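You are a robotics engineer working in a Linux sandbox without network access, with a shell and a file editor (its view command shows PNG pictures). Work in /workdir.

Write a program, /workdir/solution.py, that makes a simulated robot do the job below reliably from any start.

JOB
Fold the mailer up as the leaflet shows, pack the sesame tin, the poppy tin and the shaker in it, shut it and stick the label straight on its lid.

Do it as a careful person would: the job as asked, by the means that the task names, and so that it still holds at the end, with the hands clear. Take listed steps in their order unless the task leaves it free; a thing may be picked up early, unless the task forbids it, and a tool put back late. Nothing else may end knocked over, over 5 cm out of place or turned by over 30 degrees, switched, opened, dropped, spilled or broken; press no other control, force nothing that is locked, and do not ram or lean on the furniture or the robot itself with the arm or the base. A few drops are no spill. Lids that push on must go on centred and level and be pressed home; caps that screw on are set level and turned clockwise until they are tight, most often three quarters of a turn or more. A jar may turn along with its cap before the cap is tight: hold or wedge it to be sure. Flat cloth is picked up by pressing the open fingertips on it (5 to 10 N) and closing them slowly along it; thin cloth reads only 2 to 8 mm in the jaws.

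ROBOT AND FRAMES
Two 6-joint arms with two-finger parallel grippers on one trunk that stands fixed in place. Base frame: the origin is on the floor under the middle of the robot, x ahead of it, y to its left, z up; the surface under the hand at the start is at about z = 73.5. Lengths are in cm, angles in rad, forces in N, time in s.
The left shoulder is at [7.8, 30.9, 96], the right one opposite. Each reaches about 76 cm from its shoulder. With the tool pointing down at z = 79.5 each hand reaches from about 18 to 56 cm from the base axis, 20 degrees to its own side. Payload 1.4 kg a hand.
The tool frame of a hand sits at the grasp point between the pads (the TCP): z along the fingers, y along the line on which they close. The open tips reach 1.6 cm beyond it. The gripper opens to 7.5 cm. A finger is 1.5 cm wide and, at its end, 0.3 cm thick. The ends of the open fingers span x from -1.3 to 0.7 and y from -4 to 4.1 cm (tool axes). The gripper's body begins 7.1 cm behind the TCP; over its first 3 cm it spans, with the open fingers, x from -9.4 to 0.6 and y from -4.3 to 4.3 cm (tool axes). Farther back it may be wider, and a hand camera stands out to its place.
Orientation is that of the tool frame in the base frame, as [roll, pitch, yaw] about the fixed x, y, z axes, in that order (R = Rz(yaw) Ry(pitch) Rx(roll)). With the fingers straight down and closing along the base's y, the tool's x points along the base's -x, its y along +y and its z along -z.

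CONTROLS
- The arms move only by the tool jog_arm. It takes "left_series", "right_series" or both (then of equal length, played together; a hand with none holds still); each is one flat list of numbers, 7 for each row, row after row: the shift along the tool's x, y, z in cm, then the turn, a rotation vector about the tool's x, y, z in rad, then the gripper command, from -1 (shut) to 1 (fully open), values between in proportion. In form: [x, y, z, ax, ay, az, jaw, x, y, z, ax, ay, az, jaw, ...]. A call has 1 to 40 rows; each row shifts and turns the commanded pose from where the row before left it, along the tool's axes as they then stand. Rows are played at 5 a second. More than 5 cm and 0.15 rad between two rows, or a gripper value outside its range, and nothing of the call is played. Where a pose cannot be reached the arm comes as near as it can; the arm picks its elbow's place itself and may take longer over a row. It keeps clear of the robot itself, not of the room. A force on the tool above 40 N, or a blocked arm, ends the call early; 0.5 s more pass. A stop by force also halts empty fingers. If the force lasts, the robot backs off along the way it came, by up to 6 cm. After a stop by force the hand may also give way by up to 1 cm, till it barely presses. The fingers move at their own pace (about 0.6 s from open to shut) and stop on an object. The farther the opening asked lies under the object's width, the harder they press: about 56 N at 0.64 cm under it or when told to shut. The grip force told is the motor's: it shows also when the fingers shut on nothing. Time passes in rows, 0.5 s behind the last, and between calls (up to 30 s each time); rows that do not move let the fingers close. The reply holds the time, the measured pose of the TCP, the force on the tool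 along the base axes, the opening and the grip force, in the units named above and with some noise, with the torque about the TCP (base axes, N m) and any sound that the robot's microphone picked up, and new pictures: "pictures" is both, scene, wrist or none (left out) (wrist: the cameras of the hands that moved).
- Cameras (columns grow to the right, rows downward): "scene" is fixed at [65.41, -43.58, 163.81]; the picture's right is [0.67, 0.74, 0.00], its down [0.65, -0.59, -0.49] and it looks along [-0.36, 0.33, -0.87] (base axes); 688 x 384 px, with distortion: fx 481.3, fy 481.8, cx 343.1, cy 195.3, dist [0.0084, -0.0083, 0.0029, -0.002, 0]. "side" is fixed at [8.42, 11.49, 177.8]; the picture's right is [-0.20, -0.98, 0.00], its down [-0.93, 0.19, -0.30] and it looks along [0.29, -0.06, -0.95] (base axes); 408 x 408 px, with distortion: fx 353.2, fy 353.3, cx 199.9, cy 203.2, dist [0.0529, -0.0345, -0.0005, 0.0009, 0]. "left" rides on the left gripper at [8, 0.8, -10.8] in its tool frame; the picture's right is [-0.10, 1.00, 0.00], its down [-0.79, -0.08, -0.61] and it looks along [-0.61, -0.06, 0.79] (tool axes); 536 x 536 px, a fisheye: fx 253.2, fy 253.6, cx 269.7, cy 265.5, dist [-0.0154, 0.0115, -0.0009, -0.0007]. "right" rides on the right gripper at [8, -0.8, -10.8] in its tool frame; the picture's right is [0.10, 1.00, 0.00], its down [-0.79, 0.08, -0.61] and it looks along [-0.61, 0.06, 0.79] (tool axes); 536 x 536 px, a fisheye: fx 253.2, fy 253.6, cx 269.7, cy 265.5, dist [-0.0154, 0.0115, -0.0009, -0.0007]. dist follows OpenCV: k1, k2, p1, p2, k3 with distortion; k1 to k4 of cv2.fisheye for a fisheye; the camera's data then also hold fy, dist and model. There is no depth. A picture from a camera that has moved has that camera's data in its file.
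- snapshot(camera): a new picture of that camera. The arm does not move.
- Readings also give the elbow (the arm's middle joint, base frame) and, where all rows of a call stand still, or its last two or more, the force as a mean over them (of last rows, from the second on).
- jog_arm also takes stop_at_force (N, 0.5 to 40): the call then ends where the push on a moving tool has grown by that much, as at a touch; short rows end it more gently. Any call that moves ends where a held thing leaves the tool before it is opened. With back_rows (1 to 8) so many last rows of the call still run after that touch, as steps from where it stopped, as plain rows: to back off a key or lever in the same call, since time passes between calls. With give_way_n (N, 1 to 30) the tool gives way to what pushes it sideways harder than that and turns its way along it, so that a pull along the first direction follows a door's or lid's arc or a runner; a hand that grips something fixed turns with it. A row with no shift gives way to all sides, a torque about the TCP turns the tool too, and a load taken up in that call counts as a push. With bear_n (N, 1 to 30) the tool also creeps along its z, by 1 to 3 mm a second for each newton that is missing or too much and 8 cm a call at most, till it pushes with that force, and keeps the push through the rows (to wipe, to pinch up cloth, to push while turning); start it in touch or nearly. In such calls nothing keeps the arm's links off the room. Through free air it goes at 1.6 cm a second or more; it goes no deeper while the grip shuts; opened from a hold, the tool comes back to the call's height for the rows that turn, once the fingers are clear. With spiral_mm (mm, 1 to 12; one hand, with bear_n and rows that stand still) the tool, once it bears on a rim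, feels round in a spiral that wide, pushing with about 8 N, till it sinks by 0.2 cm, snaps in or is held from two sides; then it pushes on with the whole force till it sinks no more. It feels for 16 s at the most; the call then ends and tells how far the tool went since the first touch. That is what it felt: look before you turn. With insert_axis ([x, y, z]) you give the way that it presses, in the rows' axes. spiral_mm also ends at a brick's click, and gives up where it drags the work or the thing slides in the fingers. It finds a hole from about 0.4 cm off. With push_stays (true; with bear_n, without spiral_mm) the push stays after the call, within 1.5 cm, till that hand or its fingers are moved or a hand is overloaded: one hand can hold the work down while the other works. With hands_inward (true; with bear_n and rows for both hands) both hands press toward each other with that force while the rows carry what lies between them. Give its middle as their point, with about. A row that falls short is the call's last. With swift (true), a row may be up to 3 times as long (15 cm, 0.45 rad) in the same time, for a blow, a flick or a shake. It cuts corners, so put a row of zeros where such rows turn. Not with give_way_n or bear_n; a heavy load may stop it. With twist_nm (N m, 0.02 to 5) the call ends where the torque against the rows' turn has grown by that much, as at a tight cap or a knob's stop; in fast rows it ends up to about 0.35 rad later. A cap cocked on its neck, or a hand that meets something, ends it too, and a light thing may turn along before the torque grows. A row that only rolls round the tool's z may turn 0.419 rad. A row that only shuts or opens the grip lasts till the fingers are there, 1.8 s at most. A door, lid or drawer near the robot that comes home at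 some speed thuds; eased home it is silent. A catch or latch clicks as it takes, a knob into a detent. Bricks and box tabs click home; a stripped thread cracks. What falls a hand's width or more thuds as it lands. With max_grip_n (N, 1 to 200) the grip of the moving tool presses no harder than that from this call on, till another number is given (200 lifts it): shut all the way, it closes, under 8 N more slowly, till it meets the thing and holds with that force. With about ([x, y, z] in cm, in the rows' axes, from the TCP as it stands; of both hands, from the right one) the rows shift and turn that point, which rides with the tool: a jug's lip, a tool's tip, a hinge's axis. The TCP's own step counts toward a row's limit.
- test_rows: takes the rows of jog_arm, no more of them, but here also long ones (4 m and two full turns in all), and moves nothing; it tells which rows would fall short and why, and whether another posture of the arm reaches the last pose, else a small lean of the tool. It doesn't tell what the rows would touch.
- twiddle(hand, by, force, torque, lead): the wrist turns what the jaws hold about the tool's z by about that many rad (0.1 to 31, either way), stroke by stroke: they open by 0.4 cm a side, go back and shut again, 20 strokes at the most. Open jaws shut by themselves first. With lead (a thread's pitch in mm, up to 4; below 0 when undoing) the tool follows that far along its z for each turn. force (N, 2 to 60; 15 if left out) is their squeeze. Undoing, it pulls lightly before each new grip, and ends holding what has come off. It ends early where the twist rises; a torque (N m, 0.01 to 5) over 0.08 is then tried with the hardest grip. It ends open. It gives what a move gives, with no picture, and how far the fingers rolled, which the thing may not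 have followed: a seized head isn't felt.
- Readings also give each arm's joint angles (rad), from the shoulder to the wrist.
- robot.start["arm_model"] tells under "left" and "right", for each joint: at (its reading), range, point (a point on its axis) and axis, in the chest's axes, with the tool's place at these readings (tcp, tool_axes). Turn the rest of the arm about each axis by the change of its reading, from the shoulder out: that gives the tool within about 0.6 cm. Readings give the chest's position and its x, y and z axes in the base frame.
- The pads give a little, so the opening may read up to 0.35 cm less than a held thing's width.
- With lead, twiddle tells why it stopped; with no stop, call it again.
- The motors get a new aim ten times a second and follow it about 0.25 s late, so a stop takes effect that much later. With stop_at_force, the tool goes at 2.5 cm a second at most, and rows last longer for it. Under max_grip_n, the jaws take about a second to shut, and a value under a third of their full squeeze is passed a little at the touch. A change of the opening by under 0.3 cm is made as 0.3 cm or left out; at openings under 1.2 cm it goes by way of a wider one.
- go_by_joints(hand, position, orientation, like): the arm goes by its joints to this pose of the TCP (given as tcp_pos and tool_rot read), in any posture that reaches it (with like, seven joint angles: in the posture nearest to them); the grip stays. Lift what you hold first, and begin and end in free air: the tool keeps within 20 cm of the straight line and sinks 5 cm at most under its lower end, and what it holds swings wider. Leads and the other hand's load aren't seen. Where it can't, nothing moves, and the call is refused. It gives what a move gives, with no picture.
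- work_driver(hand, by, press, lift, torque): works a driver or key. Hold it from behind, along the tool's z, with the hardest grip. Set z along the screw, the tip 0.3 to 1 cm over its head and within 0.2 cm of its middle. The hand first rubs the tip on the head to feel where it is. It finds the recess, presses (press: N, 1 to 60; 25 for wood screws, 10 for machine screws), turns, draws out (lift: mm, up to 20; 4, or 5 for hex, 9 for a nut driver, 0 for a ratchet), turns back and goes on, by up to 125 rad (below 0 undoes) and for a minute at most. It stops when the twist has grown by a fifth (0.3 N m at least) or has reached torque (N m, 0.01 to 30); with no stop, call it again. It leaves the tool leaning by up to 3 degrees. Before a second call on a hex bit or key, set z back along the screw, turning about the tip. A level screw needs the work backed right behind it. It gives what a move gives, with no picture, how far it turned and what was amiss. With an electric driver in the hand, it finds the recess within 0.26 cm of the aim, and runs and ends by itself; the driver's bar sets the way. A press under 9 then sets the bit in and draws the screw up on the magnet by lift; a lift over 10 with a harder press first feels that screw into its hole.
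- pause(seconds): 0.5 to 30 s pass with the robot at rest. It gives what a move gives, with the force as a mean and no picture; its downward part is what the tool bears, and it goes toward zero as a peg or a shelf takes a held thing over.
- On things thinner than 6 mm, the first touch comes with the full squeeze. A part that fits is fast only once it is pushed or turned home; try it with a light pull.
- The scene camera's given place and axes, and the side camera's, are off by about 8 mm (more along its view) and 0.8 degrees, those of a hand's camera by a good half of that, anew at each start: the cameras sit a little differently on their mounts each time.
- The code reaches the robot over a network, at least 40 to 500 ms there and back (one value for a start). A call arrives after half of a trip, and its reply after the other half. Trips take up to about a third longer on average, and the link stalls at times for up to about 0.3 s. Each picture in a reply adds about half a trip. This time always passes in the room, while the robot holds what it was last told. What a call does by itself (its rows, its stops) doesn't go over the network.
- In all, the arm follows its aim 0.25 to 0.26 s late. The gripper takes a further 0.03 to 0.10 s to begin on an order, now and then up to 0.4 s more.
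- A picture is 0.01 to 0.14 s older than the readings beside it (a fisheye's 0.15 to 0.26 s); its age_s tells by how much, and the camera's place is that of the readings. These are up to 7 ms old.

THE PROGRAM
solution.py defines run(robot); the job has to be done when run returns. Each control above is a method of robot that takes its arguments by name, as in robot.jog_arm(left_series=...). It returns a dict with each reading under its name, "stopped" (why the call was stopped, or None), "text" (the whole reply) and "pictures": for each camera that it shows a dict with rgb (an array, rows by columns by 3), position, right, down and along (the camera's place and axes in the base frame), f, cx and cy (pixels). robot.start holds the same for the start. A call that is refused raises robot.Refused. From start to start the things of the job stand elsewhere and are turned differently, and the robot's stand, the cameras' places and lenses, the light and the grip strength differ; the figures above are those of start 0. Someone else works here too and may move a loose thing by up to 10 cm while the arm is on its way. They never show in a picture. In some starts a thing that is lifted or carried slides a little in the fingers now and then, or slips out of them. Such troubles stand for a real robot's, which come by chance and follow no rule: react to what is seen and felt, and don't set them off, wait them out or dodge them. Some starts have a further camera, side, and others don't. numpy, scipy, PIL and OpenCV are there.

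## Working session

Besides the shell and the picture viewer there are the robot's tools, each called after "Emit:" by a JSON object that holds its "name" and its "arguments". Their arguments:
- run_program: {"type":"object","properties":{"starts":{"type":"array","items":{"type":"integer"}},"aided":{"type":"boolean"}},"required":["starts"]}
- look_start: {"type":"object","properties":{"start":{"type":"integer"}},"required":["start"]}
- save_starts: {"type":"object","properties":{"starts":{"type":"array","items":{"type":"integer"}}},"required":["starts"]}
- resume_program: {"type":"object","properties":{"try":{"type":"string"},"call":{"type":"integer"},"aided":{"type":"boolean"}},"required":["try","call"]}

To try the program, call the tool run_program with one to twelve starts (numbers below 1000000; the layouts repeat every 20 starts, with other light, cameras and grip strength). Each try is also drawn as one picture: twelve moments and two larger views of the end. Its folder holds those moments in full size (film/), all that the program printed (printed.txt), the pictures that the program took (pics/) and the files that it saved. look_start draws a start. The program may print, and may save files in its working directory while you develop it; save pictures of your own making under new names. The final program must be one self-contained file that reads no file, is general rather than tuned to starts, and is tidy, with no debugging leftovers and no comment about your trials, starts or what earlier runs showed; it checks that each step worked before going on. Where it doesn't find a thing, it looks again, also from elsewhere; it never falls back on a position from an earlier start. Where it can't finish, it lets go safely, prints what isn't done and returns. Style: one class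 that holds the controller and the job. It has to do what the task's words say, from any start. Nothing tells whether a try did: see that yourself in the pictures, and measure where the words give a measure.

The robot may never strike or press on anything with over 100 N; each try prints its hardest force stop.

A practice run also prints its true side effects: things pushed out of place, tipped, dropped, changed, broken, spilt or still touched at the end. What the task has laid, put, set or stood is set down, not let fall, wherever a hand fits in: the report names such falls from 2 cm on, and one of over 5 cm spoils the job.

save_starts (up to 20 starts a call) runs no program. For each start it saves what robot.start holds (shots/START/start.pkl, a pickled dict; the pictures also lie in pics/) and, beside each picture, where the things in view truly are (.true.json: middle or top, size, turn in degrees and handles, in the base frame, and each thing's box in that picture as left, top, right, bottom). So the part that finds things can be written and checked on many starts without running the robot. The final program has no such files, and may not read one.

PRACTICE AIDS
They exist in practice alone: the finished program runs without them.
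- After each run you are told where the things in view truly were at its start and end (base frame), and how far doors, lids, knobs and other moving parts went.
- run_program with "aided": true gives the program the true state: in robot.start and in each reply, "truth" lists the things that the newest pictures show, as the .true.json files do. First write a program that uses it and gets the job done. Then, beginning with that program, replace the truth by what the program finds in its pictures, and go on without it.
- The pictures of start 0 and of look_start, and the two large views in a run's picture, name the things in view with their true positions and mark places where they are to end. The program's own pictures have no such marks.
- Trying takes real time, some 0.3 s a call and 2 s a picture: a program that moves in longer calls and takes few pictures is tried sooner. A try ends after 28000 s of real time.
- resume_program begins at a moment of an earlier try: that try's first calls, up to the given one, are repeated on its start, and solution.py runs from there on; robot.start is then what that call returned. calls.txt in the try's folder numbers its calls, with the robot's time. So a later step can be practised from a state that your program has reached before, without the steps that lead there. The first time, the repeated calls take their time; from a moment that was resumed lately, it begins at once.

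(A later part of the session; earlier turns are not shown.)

```bash
cd /workdir/dev; cat src/e_job.py | sed -n 1,520p
```

```text
    def make_room(self, usual, action, *arguments):
        """Bring the mailer to where an action has room, and clear the containers out of its way."""
        side = self.side
        for _ in range(3):
            script = self.rehearse(action, *arguments)
            place = self.best_place(script, usual)[1]
            balls = self.margins(script, on_table(*place) @ np.linalg.inv(script.frame))[1]
            there, self.side = np.allclose(place, self.place()), 1
            if not there:
                path = self.best_path(place)
                balls += self.margins(self.rehearse(self.carry, path))[1]
            swept = cKDTree(np.concatenate([centres[centres[..., 2] - radii < TABLE + 4.5][:, :2]
                                            for centres, radii in balls]))
            for name in sorted(self.goods, key=lambda name: -self.goods[name][1]):
                if swept.query(self.goods[name])[0] < 5:
                    self.set_aside(name, swept)
                    self.look()
            if not there:
                self.carry(path)
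                self.look()
            self.side = side
            if there:
                return

    def fold(self, what, action, usual, hoped, side=1, needs=None):
        """Repeat an action till the creases in `hoped` {crease: (usual angle, least)} are folded.

        `needs` is another such fold that has to be there before each attempt.
        """
        self.felt -= set(hoped)
        for attempt in range(ATTEMPTS + 1):
            if all(crease in self.felt if least is FELT else self.shape[crease] >= least
                   for crease, (_, least) in hoped.items()):
                return
            self.require(attempt < ATTEMPTS, f"could not {what}")
            if needs:
                self.fold(*needs)
            self.side, self.attempt = side, attempt
            passed = self.guarded(what, self.make_room, usual, action) and self.guarded(what, action)
            self.side = 1
            self.shape.update({crease: hoped[crease][0] for crease in self.felt.intersection(hoped)})
            self.look({crease: hoped[crease][0] for crease in hoped if crease not in self.felt}, passed)

    def repeat(self, what, action, *arguments, check=None):
        """Repeat an action till it goes through or, if there is a check, till that is met."""
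        for self.attempt in range(ATTEMPTS):
            passed = self.guarded(what, action, *arguments)
            if self.table is not None:
                self.look()
            if check(*arguments) if check else passed:
                return
        raise RuntimeError(f"could not {what}")

    def guarded(self, what, action, *arguments):
        """Do an action and tell whether it went through; if not, let go."""
        try:
            action(*arguments)
            self.play()
        except RuntimeError as trouble:
            print(f"While trying to {what}: {trouble}")
            self.let_go()
            return False
        return True

    # ------------------------------------------------------------ moving the mailer

    def best_path(self, place):
        """Places along which the mailer gets to another one with most room."""
        start = self.place()
        shares = np.linspace(0, 1, int(np.linalg.norm((place - start) * [1, 1, .45]) / 2.5) + 2)[1:]
        paths = [start + (place - start) * shares[:, None] ** np.array(delays)
                 for delays in ((1, 1, 1), (2, 1, 1), (1, 1, 2), (2, .7, 2), (1, .7, 3), (3, .7, 1))]
        return min(paths, key=lambda path: round(self.crowding(self.rehearse(self.carry, path)), 1))

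    def carry(self, path):
        """Take the mailer along the table, in the way that its state allows."""
        self.side = 1
        if self.shape["lid"] > 22:
            self.turn_box(path)
        elif self.shape["front"] > 70:
            self.hold_front(-2.5, 0)
            for stop in path:
                self.set_place(stop)
                self.to(RIGHT, [-DEPTH, -2.5, 3.2], aim(90, 25), speed=1)
                self.keep_away(LEFT, together=True)
                self.note_card()
            self.release_front(-2.5)
        else:
            self.slide_blank(path)

    def slide_blank(self, path):
        """Two fingertips press on the blank and push it along the table."""
        x, _, yaw = self.place()
        # The fingers, which may slide ahead a little, have to stay clear of standing back ears.
        farthest, heading = (9 if max(self.shape["back ear", hand] for hand in HANDS) < 10 else 2), -60
        if self.shape["back"] > 20:
            farthest, heading = -2.5, -84
        spots = {hand: np.array([np.clip((30 - x + 12.5 * hand * sin(yaw)) / cos(yaw), -1, farthest),
                                 12.5 * hand, CARD]) for hand in HANDS}

        def fingertips(offset, push=0, before=np.eye(4), speed=3):
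            for hand, spot in spots.items():
                way = spot - apply(before, spot)
                self.to(hand, spot + offset, aim(heading * hand - self.shape["yaw"], 12), 0, contact=TIP,
                        force=push * (.9 * way / max(np.linalg.norm(way), .5) - Z), speed=speed,
                        together=hand == RIGHT)

        fingertips(11 * Z)
        fingertips(2.5 * Z)
        self.confirm()
        fingertips(0, speed=.6)
        fingertips(0, 5)
        for stop in path:
            before = np.linalg.inv(on_table(*stop)) @ self.frame
            self.set_place(stop)
            fingertips(0, 5, before, .8)
            self.note_card()
        fingertips(0, 1)
        fingertips(11 * Z)

    def turn_box(self, path):
        grip, spot = ry(-12) @ aim(-90, 30 if self.shape["lid"] > 80 else 46), np.array([0, 11.4, 3])
        self.both([0, 14, 10], grip, 6, contact=TIP)
        self.both(spot + 2 * Y)
        self.both(spot, force=-4 * Y, speed=.7)
        for stop in path:
            self.set_place(stop)
            self.both(spot, grip, force=-4 * Y, speed=1)
            self.note_card()
        self.both(spot + 2 * Y)
        self.both([-3, 15, 10])

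    def hold_front(self, v, push, pitch=25, height=3):
        """The right hand pinches the standing front wall and presses the box on the table."""
        spot, grip = np.array([-DEPTH, v, height]), aim(90, pitch)
        self.to(RIGHT, [-7, -14, 11], grip, 4.5, contact=TIP)
        self.to(RIGHT, spot - 6 * grip[:, 2])
        self.confirm()
        self.to(RIGHT, spot, speed=2)
        self.jaws(RIGHT, 0)
        self.to(RIGHT, force=-push * Z)
        self.play()
        self.require(self.opening(RIGHT) > .1, "the front wall was missed")

    def release_front(self, v):
        self.to(RIGHT)
        self.jaws(RIGHT, 3)
        self.to(RIGHT, [-DEPTH, v - 2, 9.5])
        self.to(RIGHT, [-6, -17, 13], aim(50, 15))

    # ------------------------------------------------------------ folding the tray
    # Card springs back to about half the angle it was bent to, so creases are folded too far.

    def fold_back_ear(self):
        """One hand pins the blank; the other lifts the ear by its edge and lays it right over."""
        crease, reach, pin = np.array([8, EAR, 0]), 5.32, np.array([8, -5, CARD])
        edge = crease + reach * Y
        self.to(RIGHT, pin + 10 * Z, aim(0, 10, 15), 0, contact=TIP)
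        self.to(LEFT, edge + Y + 8 * Z, aim(0, 0, -8), 4, contact=finger(4), together=True)
        self.to(RIGHT, pin + 2 * Z)
        self.to(LEFT, edge + Y + 2 * Z, together=True)
        self.confirm()
        self.to(RIGHT, pin, speed=.6)
        self.to(RIGHT, force=-16 * Z)
        if self.angle("back ear") < 14:
            push = 8 + min(self.attempt, 3)
            self.to(LEFT, edge + .8 * Y, speed=.5)
            self.to(LEFT, force=-3 * Z)
            self.to(LEFT, edge, force=-3 * Z - 2 * Y, speed=.4)
            self.to(LEFT, force=-5 * Z - push * Y)
            self.to(RIGHT, force=-16 * Z + .3 * push * Y, together=True)
            self.play()
            self.to(LEFT, force=-2 * Z - push * Y)
            self.to(LEFT, force=-push * Y)
            for share in np.linspace(0, 1, 19)[1:]:
                turn = rx(46 * (.6 * share + .4 * share ** 2))
                self.to(LEFT, crease + reach * turn @ Y, force=turn @ [0, push * (.3 * share - 1), .7 + share])
            self.to(LEFT, crease + (reach + .7) * turn @ Y)
            self.to(RIGHT, force=-16 * Z, together=True)
            self.to(LEFT, edge + 1.5 * Y + 3 * Z)
            self.play()

        def under_ear(angle):
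            return crease + CARD * Z + rx(angle) @ [0, reach - 1.3, -.3]

        self.to(LEFT, edge + .8 * Y + .5 * Z, aim(0, 3, -28), 3, contact=finger(3), speed=.8)
        self.to(LEFT, edge - .6 * Y + .55 * Z, speed=1)
        for angle in range(20, 180, 20):
            self.to(LEFT, under_ear(angle), aim(0, 3, np.interp(angle, [20, 100], [-28, -12])),
                    force=2 * rx(angle) @ Z)
        self.to(LEFT, under_ear(180), force=-2 * Z)
        self.to(LEFT, force=-6 * Z)
        self.wait(5)
        for angle in (150, 120, 90, 70):
            self.to(LEFT, under_ear(angle) + .3 * Z)
        self.to(LEFT, crease + 3 * Y + 9 * Z)
        self.to(RIGHT)
        self.to(RIGHT, pin + 10 * Z)

    def raise_walls(self):
        """Twist the back wall up by its ear, tip the base up by it, and bend the front wall over."""
        home, start, spot = self.place(), self.shape["back"], np.array([8.45, EAR, 2.44])

        def twist(angle, up=0, **options):
            self.to(LEFT, apply(hinge(BACK_CREASE, ry(-angle)), spot) + up * Z, aim(0, angle + 2 * up - 21),
                    contact=TIP, **options)

        self.to(LEFT, apply(hinge(BACK_CREASE, ry(-start)), spot) + [-1, 0, 9], aim(0, start - 5), 4, contact=TIP)
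        self.keep_away(RIGHT, together=True)
        twist(start, 5)
        self.confirm()
        twist(start)
        self.jaws(LEFT, 0)
        self.play()
        self.require(self.opening(LEFT) > .1, "the back ear was missed")
        # The hand needs more room toward the trunk as it tilts, and the rising lid leaves it more.
        twist(max(start, 27))
        self.set_place(home + max(0, 35.5 - home[0]) * X)
        for angle in np.linspace(max(start, 30), 80, 6):
            pull, push = (np.interp(angle, [30, 50, 80], forces) for forces in ([0, 2, .5], [0, 6, 7]))
            twist(angle, force=[-pull, 0, -push])
        self.wait(16)
        back = self.gauge("back", {"back": 80, "tilt": 0}, {"back": 45, "x": home[0]})
        self.require(back > 68, "the back ear slipped")
        for angle in (60, 45, 35):
            twist(angle)
        self.set_place(home)
        twist(18)
        twist(0)
        twist(0, force=-2 * Z)
        tilt = self.gauge("tilt", {"tilt": 39, "back": 0})
        self.require(25 < tilt < 60, "the base didn't tip up")
        self.bend_front_wall(tilt)

    def bend_front_wall(self, tilt):
        """The right hand takes over the tipped base, stands it on end, and lays it down again."""
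        front, radius = np.clip(self.shape["front"], 0, 72 - tilt), 3.6

        def on_wall(tip, angle, reach):
            return apply(hinge(BACK_CREASE, ry(tip)), [-DEPTH, 2.5, CARD / 2]) - reach * ry(angle) @ X

        def edge(tip):
            return on_wall(tip, tip + front, WALL)

        def bend(tip, angle, **options):
            self.to(RIGHT, on_wall(tip, angle, radius), ry(angle - 90) @ aim(90, 35), contact=TIP, **options)

        self.to(RIGHT, [-4, -14, 18], aim(60, 25), 6, contact=finger(6))
        self.to(RIGHT, edge(tilt) + [-1.2, 0, 2.5], aim(90, 35))
        self.to(RIGHT, edge(tilt) + [-1.2, 0, -2.2], speed=2)
        for tip in np.linspace(tilt, 72 - front, 4):
            self.to(RIGHT, edge(tip) - 2.2 * Z, speed=1.2)
        self.wait(2)
        self.to(RIGHT, edge(72 - front) + [.3, 0, -2.3], width=0, contact=TIP)
        self.wait(3)
        self.play()
        self.require(self.opening(RIGHT) > .1, "the front wall was missed")
        self.jaws(LEFT, 3)
        self.to(LEFT, [10, 11, 9], aim(0, -8))
        self.to(LEFT, [8, 24, 13], aim(0, 18))
        bend(85, 95, force=[2, 0, -7])
        bend(97, 105, force=[4, 0, -10])
        self.wait(20)
        bend(95, 103, force=[3.5, 0, -7])
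        self.play()
        radius += np.clip(self.miss(RIGHT)[2] + .5, -2.6, 0)      # the fingers may slide down the wall
        for tip, angle in ((70, 88), (45, 85), (22, 85)):
            bend(tip, angle)
        bend(0, 88, force=-3 * Z)
        bend(0, 110, force=-8 * Z)
        self.wait(5)
        bend(0, 80)
        self.jaws(RIGHT, 4.5)
        self.to(RIGHT, [-6.5, 0, 9.5])
        self.to(RIGHT, [-4, -15, 13], aim(50, 15))

    def crease_front(self):
        """One hand rolls the front wall down onto the base and the other presses it nearly flat."""
        crease, grip = np.array([-DEPTH, 0, CARD / 2]), aim(90, 35)

        def bend(angle, radius=3.6, v=2.5, **options):
            self.to(RIGHT, crease + ry(angle) @ [-radius, v, 0], ry(angle - 90) @ grip, contact=TIP, **options)

        def press(angle, push=0, slant=0, gap=0):
            self.to(LEFT, crease + ry(angle) @ [-4.3, 9, -.35 - gap], aim(-25, 14, -13), 0,
                    force=-push * ry(-slant) @ Z, contact=TIP, speed=2)

        def follow(angle):
            # The blank slides along a little with the hand.
            self.shape["front"] = angle
            self.set_place(self.place() + self.frame[:3, 0])
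            self.confirm(follow=True)

        over = crease + [-4.6 * cos(self.shape["front"]), 2.5, 9]
        self.to(RIGHT, over - 4 * Y, grip, 5, contact=TIP)
        self.confirm()
        self.to(RIGHT, over - 6.2 * Z, speed=2)
        self.wait(1)
        bend(85, width=0)
        self.wait(3)
        follow(83)
        self.require(self.opening(RIGHT) > .1, "the front wall was missed")
        for angle in (90, 110, 125, 139):
            bend(angle, force=-angle / 14 * Z)
        follow(138)
        press(135, gap=5)
        press(135, gap=1)
        press(135)
        press(137, 14, 18)
        self.to(RIGHT, force=-2 * Z, together=True)
        self.play()
        press(145, 18, 10)
        self.to(RIGHT, width=2.5, together=True)
        self.play()
        clear = 8 + np.clip(self.miss(LEFT)[0], 0, 2)
        bend(137, clear, speed=1.5)
        bend(130, clear + 1.5, -1)
        self.to(RIGHT, [-2, -8, 12], aim(90, 25))
        press(160, 22, 3)
        self.wait(15)
        self.play()
        ahead, _, above = self.miss(LEFT)
        press(135, 8, 10)
        press(115, 4, 20)
        press(95, gap=.5)
        press(85, gap=2)
        self.to(LEFT, [-8, 15, 10], aim(-45, 15))
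        self.play()
        self.feel(["front"], abs(ahead) < 3 and -1.3 < above < .9, "the front wall wasn't pressed down")

    def sweep_front_ear(self):
        """The outer finger swings the ear in, and the jaws squeeze it against the front wall."""
        def go(point, width, **options):
            self.to(LEFT, point, aim(-90, 38), width, contact=finger(width), **options)

        def behind_ear(angle):
            return np.array([-DEPTH, EAR, 3]) + rz(-angle) @ [-.6, 3.6, 0]

        go(behind_ear(-50) + 7 * Z, 0)
        go(behind_ear(-50), 0)
        for angle in (-25, 0, 25, 50, 75, 100, 120):
            go(behind_ear(angle), max(0, behind_ear(angle)[0] + 6.6), force=rz(-angle) @ X, speed=1.2)
        go([-3.2, 7.4, 3], 2.8, speed=1)
        go([-5.4, 7, 3], 0)
        self.wait(4)
        self.play()
        self.feel([("front ear", self.side)], .3 < self.opening(LEFT) < 1, "a front ear didn't fold")

    def fold_front_ears(self):
        self.hold_front(-5, 3)
        self.confirm(follow=True)
        self.sweep_front_ear()
        self.to(LEFT, force=-3 * Z)
        self.jaws(RIGHT, 3)
        self.to(RIGHT, [-DEPTH, -8, 9])
        self.side = -self.side
        self.sweep_front_ear()
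        self.wait(10)
        for self.side in HANDS:
            self.to(LEFT, [-3.3, 9, 3], width=5.5, contact=TIP)
            self.wait(2)
            self.to(LEFT, [-3.5, 12.5, 3.5])
            self.to(LEFT, [-4, 16, 11])

    def lift_side_flap(self):
        """Rock the box onto the flap, which then stays off the table enough for a fingertip."""
        crease, spot = np.array([0, WIDTH, 0]), np.array([-DEPTH, 5, 2.6])
        self.keep_away(RIGHT, 31)
        self.side = -self.side
        self.hold_front(-spot[1], 0, 5, spot[2])
        self.side = -self.side
        top = 47 + 3 * self.attempt
        for share in (1, 2, 3, 2, 1, 0):
            rock = hinge(crease, rx(-top * share / 3))
            self.to(LEFT, apply(rock, spot), rock[:3, :3] @ aim(-90, 5), force=-2 * Z)
            self.wait(12 * (share == 3))
            self.note_card(self.frame @ rock @ np.linalg.inv(self.frame))
        self.jaws(LEFT, 3)
        self.to(LEFT, spot + 7 * Z)

    def roll_side_wall(self):
        """Raise the side flap, roll it over the ears and push its tabs into their slots."""
        self.clicks = 0
        if self.shape["top", -self.side] > 60:
            self.to(RIGHT, [-1, -10.5, 10], aim(0, 30), 4, contact=TIP)
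            self.confirm()
            self.to(RIGHT, [0, -10.5, 3], speed=2)
            self.jaws(RIGHT, 0)
            self.to(RIGHT, force=-8 * Z)
            self.confirm(follow=True)
        else:
            self.stand_back_wall_up()
        self.require(self.opening(RIGHT) > .1, "the box wasn't held")
        self.curl_side_flap()
        try:
            self.seat_tabs()
        except RuntimeError:
            if not self.clicks:
                raise
        locked = ["front", "back"] + [(panel, self.side) for panel in ("outer", "top", "inner")]
        self.feel(locked, self.clicks, "the tabs didn't click")
        self.to(LEFT)
        self.jaws(LEFT, 3)
        self.to(LEFT, [-1, 10.5, 10])
        self.play(max_grip_n=200)
        self.to(RIGHT)
        self.jaws(RIGHT, 3)
        self.to(RIGHT, [-1, -10.5, 10], aim(0, 35))

    def outer_finger(self, v, height, width, lean, **options):
        self.to(LEFT, [0, v, height], aim(0, 30, -lean), width, contact=finger(width), **options)

    def curl_side_flap(self):
        """One fingertip raises the side flap and turns its inner half down; the other backs it."""
        def inner_finger(point, width, lean, pitch=30, **options):
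            self.to(LEFT, point, aim(0, pitch, -lean), width, contact=finger(width, -1), **options)

        foot, top = np.array([0, WIDTH, CARD / 2]), np.array([0, WIDTH, 5.93])
        curl = min(90, self.angle("top") + self.angle("inner"))
        if curl < 25:
            if self.angle("back ear") < 88:         # standing out over the flap, it would hold it down
                for v, height, push in ((13.3, 10, 0), (13.3, 3, 0), (9.3, 3, 1.5), (13, 5, 0)):
                    inner_finger([1.5, v, height], 0, 0, 42, force=-push * Y, speed=1.5)
            inner_finger(foot + 19 * rx(42) @ Y, 0, 22, 10)
            inner_finger(foot + 13.3 * rx(7) @ Y, 0, 22, 10)
            inner_finger(foot + 11.2 * rx(8) @ Y, 0, 28, 10, speed=1)
            for angle in (20, 35, 50, 65, 80, 88):
                inner_finger(foot + np.interp(angle, [10, 65], [11, 9.2]) * rx(angle) @ Y,
                             np.interp(angle, [40, 80], [0, 6.5]), np.interp(angle, [10, 50], [28, 45]),
                             np.interp(angle, [10, 50], [10, 30]), force=-angle / 50 * Y, speed=1.2)
        else:
            if self.angle("outer") < 35:
                for angle, radius in ((40, 17), (10, 9), (12, 5.3), (35, 5), (60, 5), (82, 5), (40, 12)):
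                    inner_finger(foot + radius * rx(angle) @ Y, 0, 45, force=-angle / 50 * Y, speed=1.2)
            inner_finger(foot + 17 * rx(45) @ Y, 7, 35, 20)
            for angle in np.linspace(max(30, self.angle("outer") - 20), 88, 4):
                if curl < 70:
                    inner_finger(foot + rx(angle) @ (WALL * Y + rx(curl) @ [0, 3.4, -.4]), 6.5, 45, speed=1.2)
                else:
                    self.outer_finger(*(foot + rx(angle) @ [0, 5, -.3])[1:], 7.2, 45, speed=1.2)
        self.wait(3)
        for angle in np.arange(90, curl, -15)[::-1]:
            turn = rx(86 + angle)
            inner_finger(top + 3.4 * turn @ Y, 6.5, 45, force=(1.5 + angle / 90) * turn @ Z, speed=.8)
        self.outer_finger(11.2, 3.3, 4.8, 40)
        self.outer_finger(11.1, 3.1, 3.8, 28, force=-Z)
        self.outer_finger(11.1, 2.6, 3.4, 14, force=-Z)

    def seat_tabs(self):
        """Squeeze the rolled wall and, lightly shut, slide down it till its tabs click."""
        for trial in range(4):
            self.outer_finger(11.1, 1.8, 3.2, 0, force=-2.5 * Z)
            self.wait(3)
            self.outer_finger(11, 1.8, 1.6, 0)
            self.to(LEFT, [0, 10.5, 1.8], width=0, contact=TIP)
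            self.wait(2)
            self.play(max_grip_n=200)
            self.require(self.opening(LEFT) > .45, "the side wall didn't roll over")
            if self.holds(self.opening(LEFT) < 1.2):
                self.wait(2)
                self.to(LEFT, [0, 10.5, 1], force=-(18 + 3 * trial) * Z, speed=.2)
                self.wait(2)
                with suppress(RuntimeError):
                    self.play(max_grip_n=6 + 2 * trial)
                if self.holds(self.clicks):
                    return

    def stand_back_wall_up(self):
        """The right hand pinches its back ear and holds the back wall almost upright by it.

        Any farther, and the lid's wing is in the side flap's way; much less, and the ear is.
        """
        # The lid's long edges show the slope better than the wall's own.
        slack = np.clip(self.shape["lid"], -5, 5)
        start, spot = self.shape["back"] + slack, np.array([7.85, -EAR, 2.54])
        self.shape.update(back=start, lid=self.shape["lid"] - slack)

        def on_ear(angle):
            return apply(hinge(BACK_CREASE, ry(-angle)), spot)

        def twist(angle, extra=0):
            self.to(RIGHT, on_ear(angle), aim(0, angle + extra - 40), force=(start - angle) / 6 * Z)

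        self.to(RIGHT, on_ear(start) + [-1, 0, 7], aim(0, start - 28), 4, contact=TIP)
        self.confirm()
        twist(start)
        self.jaws(RIGHT, 0)
        for angle in np.linspace(start, 88.5, 5)[1:]:
            twist(angle)
        self.shape["back"], extra = 88, 0
        for _ in range(3):
            self.confirm(follow=True, creases=["back"])
            if 85.5 < self.shape["back"] < 92:
                break
            extra = np.clip(extra + 88 - self.shape["back"], -5, 10)
            twist(88.5, extra)
        self.require(self.shape["back"] > 82, "the back wall didn't come upright")

    # ------------------------------------------------------------ the containers

    def reach_for(self, spot, grip, onward=None):
        self.frame = on_table(*spot)
        self.to(LEFT, 11 * Z, grip, 7.5, contact=-.4 * X)
        self.to(LEFT, GRIP_HEIGHT * Z)
        if onward:
            self.to(LEFT, (GRIP_HEIGHT + 2) * Z)
            onward(grip)

    def bring_to(self, spot, grip, height):
        self.frame = on_table(*spot, bearing(spot - shoulder(LEFT)[:2]) - bearing(-grip[:, 0]))
        self.to(LEFT, height * Z, grip, speed=2)
        self.to(LEFT, GRIP_HEIGHT * Z, speed=.7)

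    def best_grip(self, name, pitches, onward=None):
        """The left hand's orientation that has most room at a container and onward, with its cost."""
        spot, card = self.goods[name], cKDTree(rim_points(self.shape))
        options = []
        for pitch in pitches:
            for turn in (0, 20, -20, 40, -40) + (-60, -80, -100, -120) * int(spot[0] < 34):
                grip = aim(bearing(spot - shoulder(LEFT)[:2]) + turn, pitch)
```

```bash
cd /workdir/dev; cat src/e_job.py | sed -n 520,990p
```

```text
                grip = aim(bearing(spot - shoulder(LEFT)[:2]) + turn, pitch)
                centres, radii = self.margins(self.rehearse(self.reach_for, spot, grip))[1][1]
                gaps = [(card.query(centres)[0] - radii).min()]
                gaps += [(np.linalg.norm(centres - [*place, TABLE + 2], axis=-1) - radii).min() - 2.8
                         for other, place in self.goods.items() if other != name]
                cost = self.crowding(self.rehearse(self.reach_for, spot, grip, onward))
                cost += np.sum(np.maximum(1.5 - np.array(gaps), 0) ** 2)
                options.append((cost + .005 * (abs(turn) + abs(pitch - 20)), grip))
        return min(options, key=lambda option: option[0])

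    def pick_up(self, name, grip, height):
        """The left hand takes a container by its sides and lifts it."""
        diameter, spot = GOODS[name][0], self.goods[name]
        self.frame = on_table(*spot)
        self.to(LEFT, 12 * Z, grip, 7.5, contact=-.4 * X)
        self.search(LEFT, 7 * Z, lambda views: self.find_goods(views, [name]), f"the {name} is gone")
        self.require(np.linalg.norm(self.goods[name] - spot) < 2.5, f"the {name} has moved")
        self.frame = on_table(*self.goods[name])
        self.to(LEFT, 6 * Z)
        self.to(LEFT, GRIP_HEIGHT * Z, speed=.8)
        self.jaws(LEFT, diameter - 1.5)
        self.play()
        self.require(abs(self.opening(LEFT) + .15 - diameter) < .5, f"the {name} was missed")
        self.trail = [self.goal[LEFT]]
        self.to(LEFT, height * Z, speed=1)
        self.check_held(name)

    def check_held(self, name):
        self.play()
        if not self.holds(self.opening(LEFT) > GOODS[name][0] - 1.2):
            self.trail = []
            raise RuntimeError(f"the {name} slipped out of the hand")

    def release(self, name, gap):
        self.check_held(name)
        if self.rehearsal is None:
            self.goods[name], self.trail = apply(self.goal[LEFT].tool, -.4 * X)[:2], []
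        self.jaws(LEFT, GOODS[name][0] + gap)

    def set_aside(self, name, swept=None):
        """Stand a container on a free spot to the left, from where it can be packed."""
        start = self.goods[name]
        swept = swept or cKDTree(rim_points(self.shape)[:, :2])
        others = np.array([place for other, place in self.goods.items() if other != name] + [(0, 0)])
        spots = plane((30, 57, 24, 55), 0, 1.5).reshape(-1, 3)
        rim = np.array([[4 * cos(angle), 4 * sin(angle), 0] for angle in range(0, 360, 45)])
        on_bare_table, spots = is_bare(self.table, spots[:, None] + rim).min(1) > .5, spots[:, :2]
        free = on_bare_table & (cKDTree(others).query(spots)[0] > 10) & (swept.query(spots)[0] > 5)
        self.require(free.any(), f"there is no free spot for the {name}")
        row = cKDTree([(x, 49.5) for x in (33, 43.5, 54)])
        spot = min(spots[free], key=lambda spot: row.query(spot)[0] + .2 * abs(spot[0] - start[0]))
        height = self.travel_height(name, spot)
        grip = self.best_grip(name, PITCHES, lambda grip: self.bring_to(spot, grip, height))[1]
        self.pick_up(name, grip, height)
        self.bring_to(spot, grip, height)
        self.release(name, 2)
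        self.to(LEFT, 12 * Z)

    def travel_height(self, name, target):
        """A container is carried just above the table, or just above the others in its way."""
        way = cKDTree(np.linspace(self.goods[name], target, 20))
        return GRIP_HEIGHT + max([1.5] + [GOODS[other][1] + 1 for other, place in self.goods.items()
                                          if other != name and way.query(place)[0] < 9])

    def clear_table(self):
        """While the blank is flat, stand the containers in a row where they are out of the way."""
        def effort(name):
            return self.best_grip(name, PITCHES)[0] - .05 * self.goods[name][1]

        names = [name for name, place in self.goods.items() if place[1] < 42]
        while names:
            name = names.pop(np.argmin([effort(name) for name in names]))
            self.repeat(f"set the {name} aside", self.set_aside, name)

    def pack(self, name):
        """Stand a container in the box, in its own place or the nearest one that is free."""
        diameter, _, usual = GOODS[name][:3]

        def misfit(v):
            gaps = [np.linalg.norm(place - [0, v]) - (diameter + GOODS[other][0]) / 2
                    for other, place in self.packed.items()]
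            return abs(v - usual) - 50 * min([.3] + gaps)

        v = min(np.arange(-6, 6.1, .1), key=misfit)
        self.make_room((41, 6, 0), self.put_in, name, v)
        choose = partial(self.best_grip, name, (20,), lambda grip: self.bring_to_box(GRIP_HEIGHT + 2))
        cost, grip = choose()
        if cost > 2:
            self.set_aside(name)
            self.look()
            grip = choose()[1]
        height = self.travel_height(name, apply(self.frame, [-4, 21, 0])[:2]) + .5
        self.pick_up(name, grip, height)
        self.put_in(name, v, height)

    def bring_to_box(self, height):
        self.set_place(self.place())
        self.to(LEFT, [-4, 21, height], ry(-10) @ aim(-80, 20), contact=-.4 * X)

    def put_in(self, name, v, height=5):
        self.bring_to_box(height)
        self.confirm(follow=True)
        self.check_held(name)
        self.keep_away(RIGHT, 29)
        self.to(LEFT, [-3, 18, CARRY_HEIGHT], ry(-16) @ aim(-85, 20))
        self.to(LEFT, [-1, v, CARRY_HEIGHT], ry(-16) @ aim(-90, 20))
        self.to(LEFT, [.1, v, 8])
        self.to(LEFT, [.1, v, 4.5], speed=2)
        self.to(LEFT, [.1, v, 3.2], speed=.7)
        self.release(name, .7)
        self.to(LEFT, [-.5, v, 9])
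        self.to(LEFT, [-2, v, 11])
        self.to(LEFT, [-4, 20, 12], ry(-12) @ aim(-75, 20))

    def is_packed(self, name):
        """Whether a container stands in the box; if so, it no longer counts as on the table."""
        place = apply(np.linalg.inv(on_table(*self.place())), [*self.goods[name], TABLE])[:2]
        if all(abs(place) < (DEPTH, WIDTH)):
            self.packed[name] = place
            del self.goods[name]
        return name in self.packed

    def pack_all(self):
        for name in GOODS:
            self.repeat(f"pack the {name}", self.pack, name, check=self.is_packed)

    # ------------------------------------------------------------ the lid

    def crease_wings(self):
        """Both hands pinch a wing and twist it forward, which puts no load on the lid's crease."""
        start = {side: self.shape["wing", side] for side in HANDS}

        def twist(share, radius=2.3, **options):
            for self.side in HANDS[::-1]:
                turn = rz(start[self.side] + share * (90 - start[self.side]))
                self.to(LEFT, np.array([DEPTH, WING, 11.5]) + radius * turn @ Y, turn @ aim(-90, 50),
                        contact=TIP, together=self.side == LEFT, **options)

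        self.both([2, 21, 13], aim(-50, 35), 4, contact=TIP)
        twist(0, 8)
        self.confirm(follow=True)
        twist(0, speed=2)
        twist(0, width=0)
        self.wait(3)
        for share in np.linspace(0, 1, 7)[1:]:
            twist(share)
        self.wait(8)
        self.play()
        held = min(self.opening(hand) for hand in HANDS) > .1
        twist(.75)
        twist(.5)
        twist(.5, width=4)
        self.wait(2)
        twist(.5, 8)
        self.play()
        self.feel([("wing", side) for side in HANDS], held, "a wing was missed")

    def sweep_wing(self, grip, height):
        """One finger swings a wing in, and the jaws squeeze it against the standing lid."""
        def go(point, width, **options):
            self.to(LEFT, LID_CREASE + ry(-self.shape["lid"]) @ point, grip, width,
                    contact=finger(width, -np.sign(grip[0, 1])), **options)

        def behind_wing(angle):
            return np.array([-.2, WING, height]) + rz(angle) @ [.6, 3.1 - .15 * self.attempt, 0]

        go(behind_wing(0) + 5.5 * Y, 0)
        go(behind_wing(0), 0, speed=2)
        for angle in (25, 50, 75, 100, 120):
            go(behind_wing(angle), 1.1 - behind_wing(angle)[0],
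               force=-np.interp(angle, [30, 90], [0, 2.7]) * rz(angle) @ X, speed=1.2)
        go([-2.1, 7.2, height], 2.7, speed=1)
        go([-.25, 6.8, height], 0)
        self.wait(4)
        self.play()
        self.feel([("wing", self.side)], .3 < self.opening(LEFT) < 1, "a wing didn't fold")

    def crease_lid(self):
        """Fold both wings and the tuck flap in, and bend the lid forward."""
        grip = aim(90, -48)
        self.hold_front(-2, 16)
        self.confirm(follow=True)
        self.to(LEFT, [-2, 23, 12], aim(0, 10), 0, contact=TIP)
        self.to(LEFT, [6, 20, 11], ry(-10) @ aim(90, -35))
        self.sweep_wing(grip, 5.4)
        self.to(LEFT, force=-10 * Z)
        self.jaws(RIGHT, 3)
        self.to(RIGHT, [-DEPTH, -5, 9])
        self.to(RIGHT, [-4, -20, 14], aim(90, 40), 0)
        self.confirm(follow=True, creases=["lid"])
        self.to(RIGHT, [7, -21, 15], aim(90, 50))
        self.side = RIGHT
        self.sweep_wing(aim(-90, 60), 7.3)
        self.side = LEFT
        self.wait(20)
        self.to(RIGHT, [4, -8.5, 13.5], width=5.5, contact=TIP)
        self.wait(2)
        self.to(RIGHT, [4, -13, 14])
        self.crease_flap()

        def bend(angle, spot=(-.25, 7, 5.36), **options):
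            self.to(LEFT, LID_CREASE + ry(-angle) @ spot, ry(-angle) @ grip, contact=TIP, **options)

        for angle in np.linspace(0, 63, 5)[1:]:
            bend(angle, force=-(4 + angle / 15) * Z)
        self.wait(16)
        bend(50, force=-2 * Z)
        bend(32, force=-2 * Z)
        bend(32, (-1.5, 8.5, 5.8), width=5)
        self.wait(2)
        bend(32, (-1.5, 14, 8))
        self.to(LEFT, [1, 19, 15], ry(-15) @ aim(70, -25))

    def at_flap(self, angle, spot, width, **options):
        """Queue a move of the right hand's nearer finger to a spot in the standing flap's frame."""
        self.to(RIGHT, LID_CREASE + LID * Z + ry(-angle) @ spot, ry(-min(angle, 68)) @ aim(90, 45), width,
                **{"contact": finger(width, -1), **options})

    def twist_flap(self):
        """The right hand pinches the tuck flap and twists it forward as far as its wrist goes."""
        self.at_flap(0, [0, -13, 3], 4, contact=TIP)
        self.at_flap(0, [0, -2, 3], 4, contact=TIP)
        self.jaws(RIGHT, 0)
        self.play()
        self.require(self.opening(RIGHT) > .1, "the tuck flap was missed")
        for angle in (20, 45, 68):
            self.at_flap(angle, [0, -2, 3], 0)
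        self.shape["flap"] = 60
        self.confirm(follow=True)
        self.at_flap(60, [.2, -2, 3.2], 3)

    def crease_flap(self):
        """One finger pushes the tuck flap down on to the wings: square to it, and as hard as it takes."""
        spot = np.array([.6, -2, 4.2])

        def press(angle, push=0, lead=0):
            self.at_flap(angle + lead, spot, 4.5, force=-push * ry(-angle) @ X, speed=.8)
            return ry(-angle - lead) @ spot

        if self.shape["flap"] < 15:
            self.twist_flap()
        else:
            self.at_flap(5, spot - 11 * Y, 4.5)
            self.confirm(follow=True)
            for angle in (5, 20, 40):
                self.at_flap(angle, spot, 4.5)
        press(55)
        angle, push = 62, 5
        while angle < 99:
            self.require(push < 11, "the tuck flap didn't give")
            goal = press(min(angle + 10, 104), push, 12)
            self.wait(2)
            self.play()
            u, _, z = goal + self.miss(RIGHT)
            self.require(2.5 < np.hypot(u, z) < 5.8, "the finger slid off the tuck flap")
            angle, before = bearing([z, -u]) + bearing(spot[::-2]), angle
            push += 1.2 if angle < before + 12 else .2
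        press(108, push + .3, 10)
        self.wait(8)
        press(100, 1)
        press(65)
        self.at_flap(65, [0, -7, 9], 4.5)
        self.to(RIGHT, [-9, -16, 15], ry(-20) @ aim(90, 40), contact=TIP)

    def tuck_flap(self):
        """One finger pushes the flap in behind the front wall while the other keeps the lid down.

        The left hand stands behind the box, so that it can't slide away.
        """
        rest, flap, radius = self.shape["lid"], self.shape["flap"], 3.5
        half_shut = max(46, rest - 4)

        def on_flap(lid, flap, lean, width, push, up=0, **options):
            # What the push lacks of the moment that holds the lid, the finger adds by friction.
            moment = np.clip(.7 * (lid - rest), 0, 3 * push)
            drag = (moment - push * (radius + LID * cos(flap))) / (LID * sin(flap))
            point = LID_CREASE + LID * ry(-lid) @ Z + ry(-lid - flap) @ [CARD / 2, 0, radius] + up * Z
            self.to(RIGHT, point, ry(-lean) @ aim(90, 28), width, contact=finger(width),
                    force=ry(-lid - flap) @ [-push, 0, drag], **options)

        self.to(LEFT, [8, 17, 13], aim(-60, 35), 0, contact=TIP, together=True)
        self.to(LEFT, [9, 8, 12], ry(12) @ aim(-90, 37))
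        on_flap(rest, flap, 20, 4.3, 0, 4, together=True)
        self.confirm()
        on_flap(rest, flap, 20, 4.3, 0, 1)
        on_flap(half_shut, 72, 20, 4.3, 1.5, speed=.7)
        self.to(LEFT, [8.5, -1, 8])
        self.to(LEFT, [8, -1, 4.5])
        self.to(LEFT, [6.3, -1, 4.2], speed=.6)
        self.play()
        for angle, lean, width, push in ((85, 24, 4.2, 3.5), (100, 28, 4.1, 5.3), (116, 32, 3.8, 7.5)):
            on_flap(half_shut, angle, lean, width, push, speed=.4)
            self.to(LEFT, force=(1.2 - .9 * push) * X, together=True)
            self.play()
        on_flap(60, 116, 32, 3.8, 7.5, speed=.4)
        on_flap(73, 116, 32, 4, 7.5, speed=.4)
        self.play()
        self.require(self.miss(RIGHT)[0] < 2.2, "the finger slid off the tuck flap")

    def shut(self):
        """Tuck the flap in with one finger of the right hand and press the lid home with the other."""
        def on_lid(lid, lean, width, push, speed=.45):
            self.to(RIGHT, LID_CREASE + ry(-lid) @ [CARD / 2, 0, 7.2], ry(-lean) @ aim(90, 28), width,
                    force=-push * Z, contact=finger(width, -1), speed=speed)

        tucked = self.shape["lid"] > 66
        self.to(RIGHT, [-5, -14, 19], ry(-20) @ aim(70, 28), 6.5, contact=finger(6.5))
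        if tucked:
            on_lid(50, 16, 5.5, 0, speed=3)
            self.confirm()
        else:
            self.tuck_flap()
        on_lid(73, 16, 5.5, 3)
        self.to(LEFT, together=True)
        self.play()
        on_lid(78, 14, 6.5, 3)
        on_lid(90, 14, 6.5, 12)
        self.wait(12)
        if not tucked:
            self.to(LEFT, [8.5, 0, 6])
            self.to(LEFT, [8, 12, 12], aim(-90, 37))
        self.to(RIGHT)
        self.to(RIGHT, [-7, 0, 12])
        self.to(RIGHT, [-7, -3, 20])
        self.to(RIGHT, [-4, -18, 19], ry(-10) @ aim(70, 28))

    # ------------------------------------------------------------ the label

    def take_label(self, grip):
        """Scoop up the end of the label that overhangs the feeder, pinch it and peel it off."""
        before, lower = self.label, -np.sign(grip[2, 1])
        self.frame = on_table(*before) @ pose(FEEDER[1, 2] * Z)
        self.to(RIGHT, [-7, 0, 6], grip, 4, contact=finger(4, lower))
        self.search(RIGHT, [-7, 0, 6], self.find_feeder, "the label isn't on its feeder")
        self.require(np.linalg.norm((self.label - before) * [1, 1, .15]) < 3, "the feeder has moved")
        self.frame = on_table(*self.label) @ pose(FEEDER[1, 2] * Z)
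        self.to(RIGHT, [-6.3, 0, -1.9])
        self.to(RIGHT, [-3.4, 0, -1.9], speed=.6)
        self.to(RIGHT, [-3.2, 0, .5], speed=.4)
        for width in (3.3, 2.6, 1.9, 1.3):
            self.to(RIGHT, [-2.9, 0, .6], width=width, contact=finger(width, lower))
        self.wait(2)
        self.to(RIGHT, [-2.9, 0, .8], width=0, contact=TIP)
        self.wait(6)
        self.to(RIGHT, [-2.6, 0, 3], speed=.5)
        self.to(RIGHT, [-.5, 0, 6], speed=.5)
        self.to(RIGHT, [-.5, 0, 9], speed=.7)
        self.photograph()
        if self.rehearsal is None:
            self.require(not self.find_feeder([self.views[RIGHT]]), "the label stayed on its feeder")

    def lay_label(self, grip):
        """Lay the label down from its far end, hold it there, let go and press it on all over."""
        reach = 7.5

        def hold_at(slope, up=0, width=0, **options):
            self.to(RIGHT, [5, LABEL_V, 5.9 + up] - reach * ry(slope) @ X, grip, width,
                    contact=finger(width, -np.sign(grip[2, 1])), **options)

        def dab(u, v):
            self.to(LEFT, [u, LABEL_V + v, 7.3], aim(-100, 45), 0, contact=TIP)
            self.to(LEFT, [u, LABEL_V + v, 6], speed=.7)
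            self.to(LEFT, force=-7 * Z)
            self.wait(2)

        def lift(u, v):
            self.to(LEFT)
            self.to(LEFT, [u, LABEL_V + v, 7.3])

        self.set_place(self.place())
        hold_at(51, 3)
        self.to(LEFT, [9, 7, 18], aim(-115, 45), 0, contact=TIP, together=True)
        self.confirm(follow=True)
        if self.rehearsal is None:
            hanging = pose(apply(self.true_pose(RIGHT), TIP), self.frame[:3, :3] @ ry(51))
            reach = label_reach(self.views[LEFT], hanging)
            self.require(reach > 5.4, "the label isn't in the hand")
        self.to(LEFT, [4, 12, 11], aim(-100, 45))
        hold_at(51, .6, speed=.6)
        hold_at(51, -.2, speed=.2)
        self.wait(2)
        for slope in (40, 30, 20, 12):
            hold_at(slope, speed=.4)
        dab(3.6, 0)
        lift(3.6, 0)
        dab(1.8, .7)
        hold_at(12, width=1.5)
        self.wait(4)
        self.to(RIGHT, [-7, LABEL_V, 7.2], speed=.4)
        self.to(RIGHT, [-10, -14, 13], aim(0, 20))
        lift(1.8, .7)
        for u in (0, -1.9, -3.7, 1.9, 3.7):
            for v in (-1.8, 1.8):
                dab(u, v)
                lift(u, v)
        self.to(LEFT, [2, 8, 13])

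    def label_is_on(self):
        """Whether the label is seen lying flat on the lid."""
        found = [find_label(self.views[hand], around(self.place(), 14), WALL) for hand in HANDS]
        found = [label for label in found if label]
        if found:
            skew = (min(found)[3] - self.shape["yaw"] + 90) % 180 - 90
            self.require(abs(skew) < 10, f"the label has stuck {abs(skew):.0f} degrees askew")
        return bool(found)

    def stick_label(self):
        """Choose the grip that has most room both at the feeder and over the lid, and use it."""
        options = []
        for heading in (90, -90):
            for pitch in (0, -10, -20):
                lay = ry(-45) @ aim(heading, pitch)
                cost = self.best_place(self.rehearse(self.lay_label, lay), (44, 6, 30))[0]
                for take in (lay, ry(15) @ lay, ry(20) @ lay):
                    options.append((cost + self.crowding(self.rehearse(self.take_label, take)), take, lay))
        _, take, lay = min(options, key=lambda option: option[0])
        self.make_room((44, 6, 30), self.lay_label, lay)
        self.take_label(take)
        self.lay_label(lay)

    # ------------------------------------------------------------ the job

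    def steps(self):
        """The job as a list of (what is to be done, the call that does it)."""
        def fold(what, *details):
            return what, partial(self.fold, what, *details)

        def repeat(what, action, check=None):
            return what, partial(self.repeat, what, action, check=check)

        def pair(panel, usual, least):
            return {(panel, side): (usual, least) for side in HANDS}

        lift = {side: (f"lift the {NAME[side]} side flap", self.lift_side_flap, (40, 8, 0),
                       {("outer", side): (20, 12)}, side) for side in HANDS}
        return [
            repeat("find the things", self.survey),
            ("clear the table", self.clear_table),
            *[fold(f"fold the {NAME[side]} back ear", self.fold_back_ear, (33, 3, 0),
                   {("back ear", side): (90, 70)}, side) for side in HANDS],
            fold("raise the walls", self.raise_walls, (33, 3, 0),
                 {"back": (44, 25), "front": (54, 30), "tilt": (0, ANY), "lid": (0, ANY)}),
            fold("crease the front wall", self.crease_front, (34, 3, -12),
                 {"front": (88, FELT), **pair("front ear", -20, ANY)}),
            fold("fold the front ears", self.fold_front_ears, (40, 8, 0), pair("front ear", 98, FELT)),
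            *[fold(*lift[side]) for side in HANDS],
            *[fold(f"roll the {NAME[side]} side wall", self.roll_side_wall, (42, 8, 0),
                   {("outer", side): (90, FELT), ("top", side): (84, FELT), ("inner", side): (96, FELT),
                    "back": (89, FELT), "front": (89, FELT)}, side, lift[side]) for side in HANDS],
            ("pack the tins and the shaker", self.pack_all),
            fold("crease the wings", self.crease_wings, (41, 6, 0), pair("wing", 44, FELT)),
            fold("crease the lid", self.crease_lid, (41, 6, 0),
                 {"lid": (33, 17), "flap": (62, 20), **pair("wing", 102, FELT)}),
            fold("shut the lid", self.shut, (41, 6, 0), {"lid": (90, 82), "flap": (88, 70)}),
            repeat("stick the label on", self.stick_label, self.label_is_on),
        ]

    def run(self):
        steps = self.steps()
        try:
            while steps:
                steps[0][1]()
                steps.pop(0)
        except RuntimeError as trouble:
            self.let_go()
            print(f"Stopped: {trouble}. Not done: {', '.join(what for what, _ in steps)}.")


def run(robot):
    MailerJob(robot).run()
```

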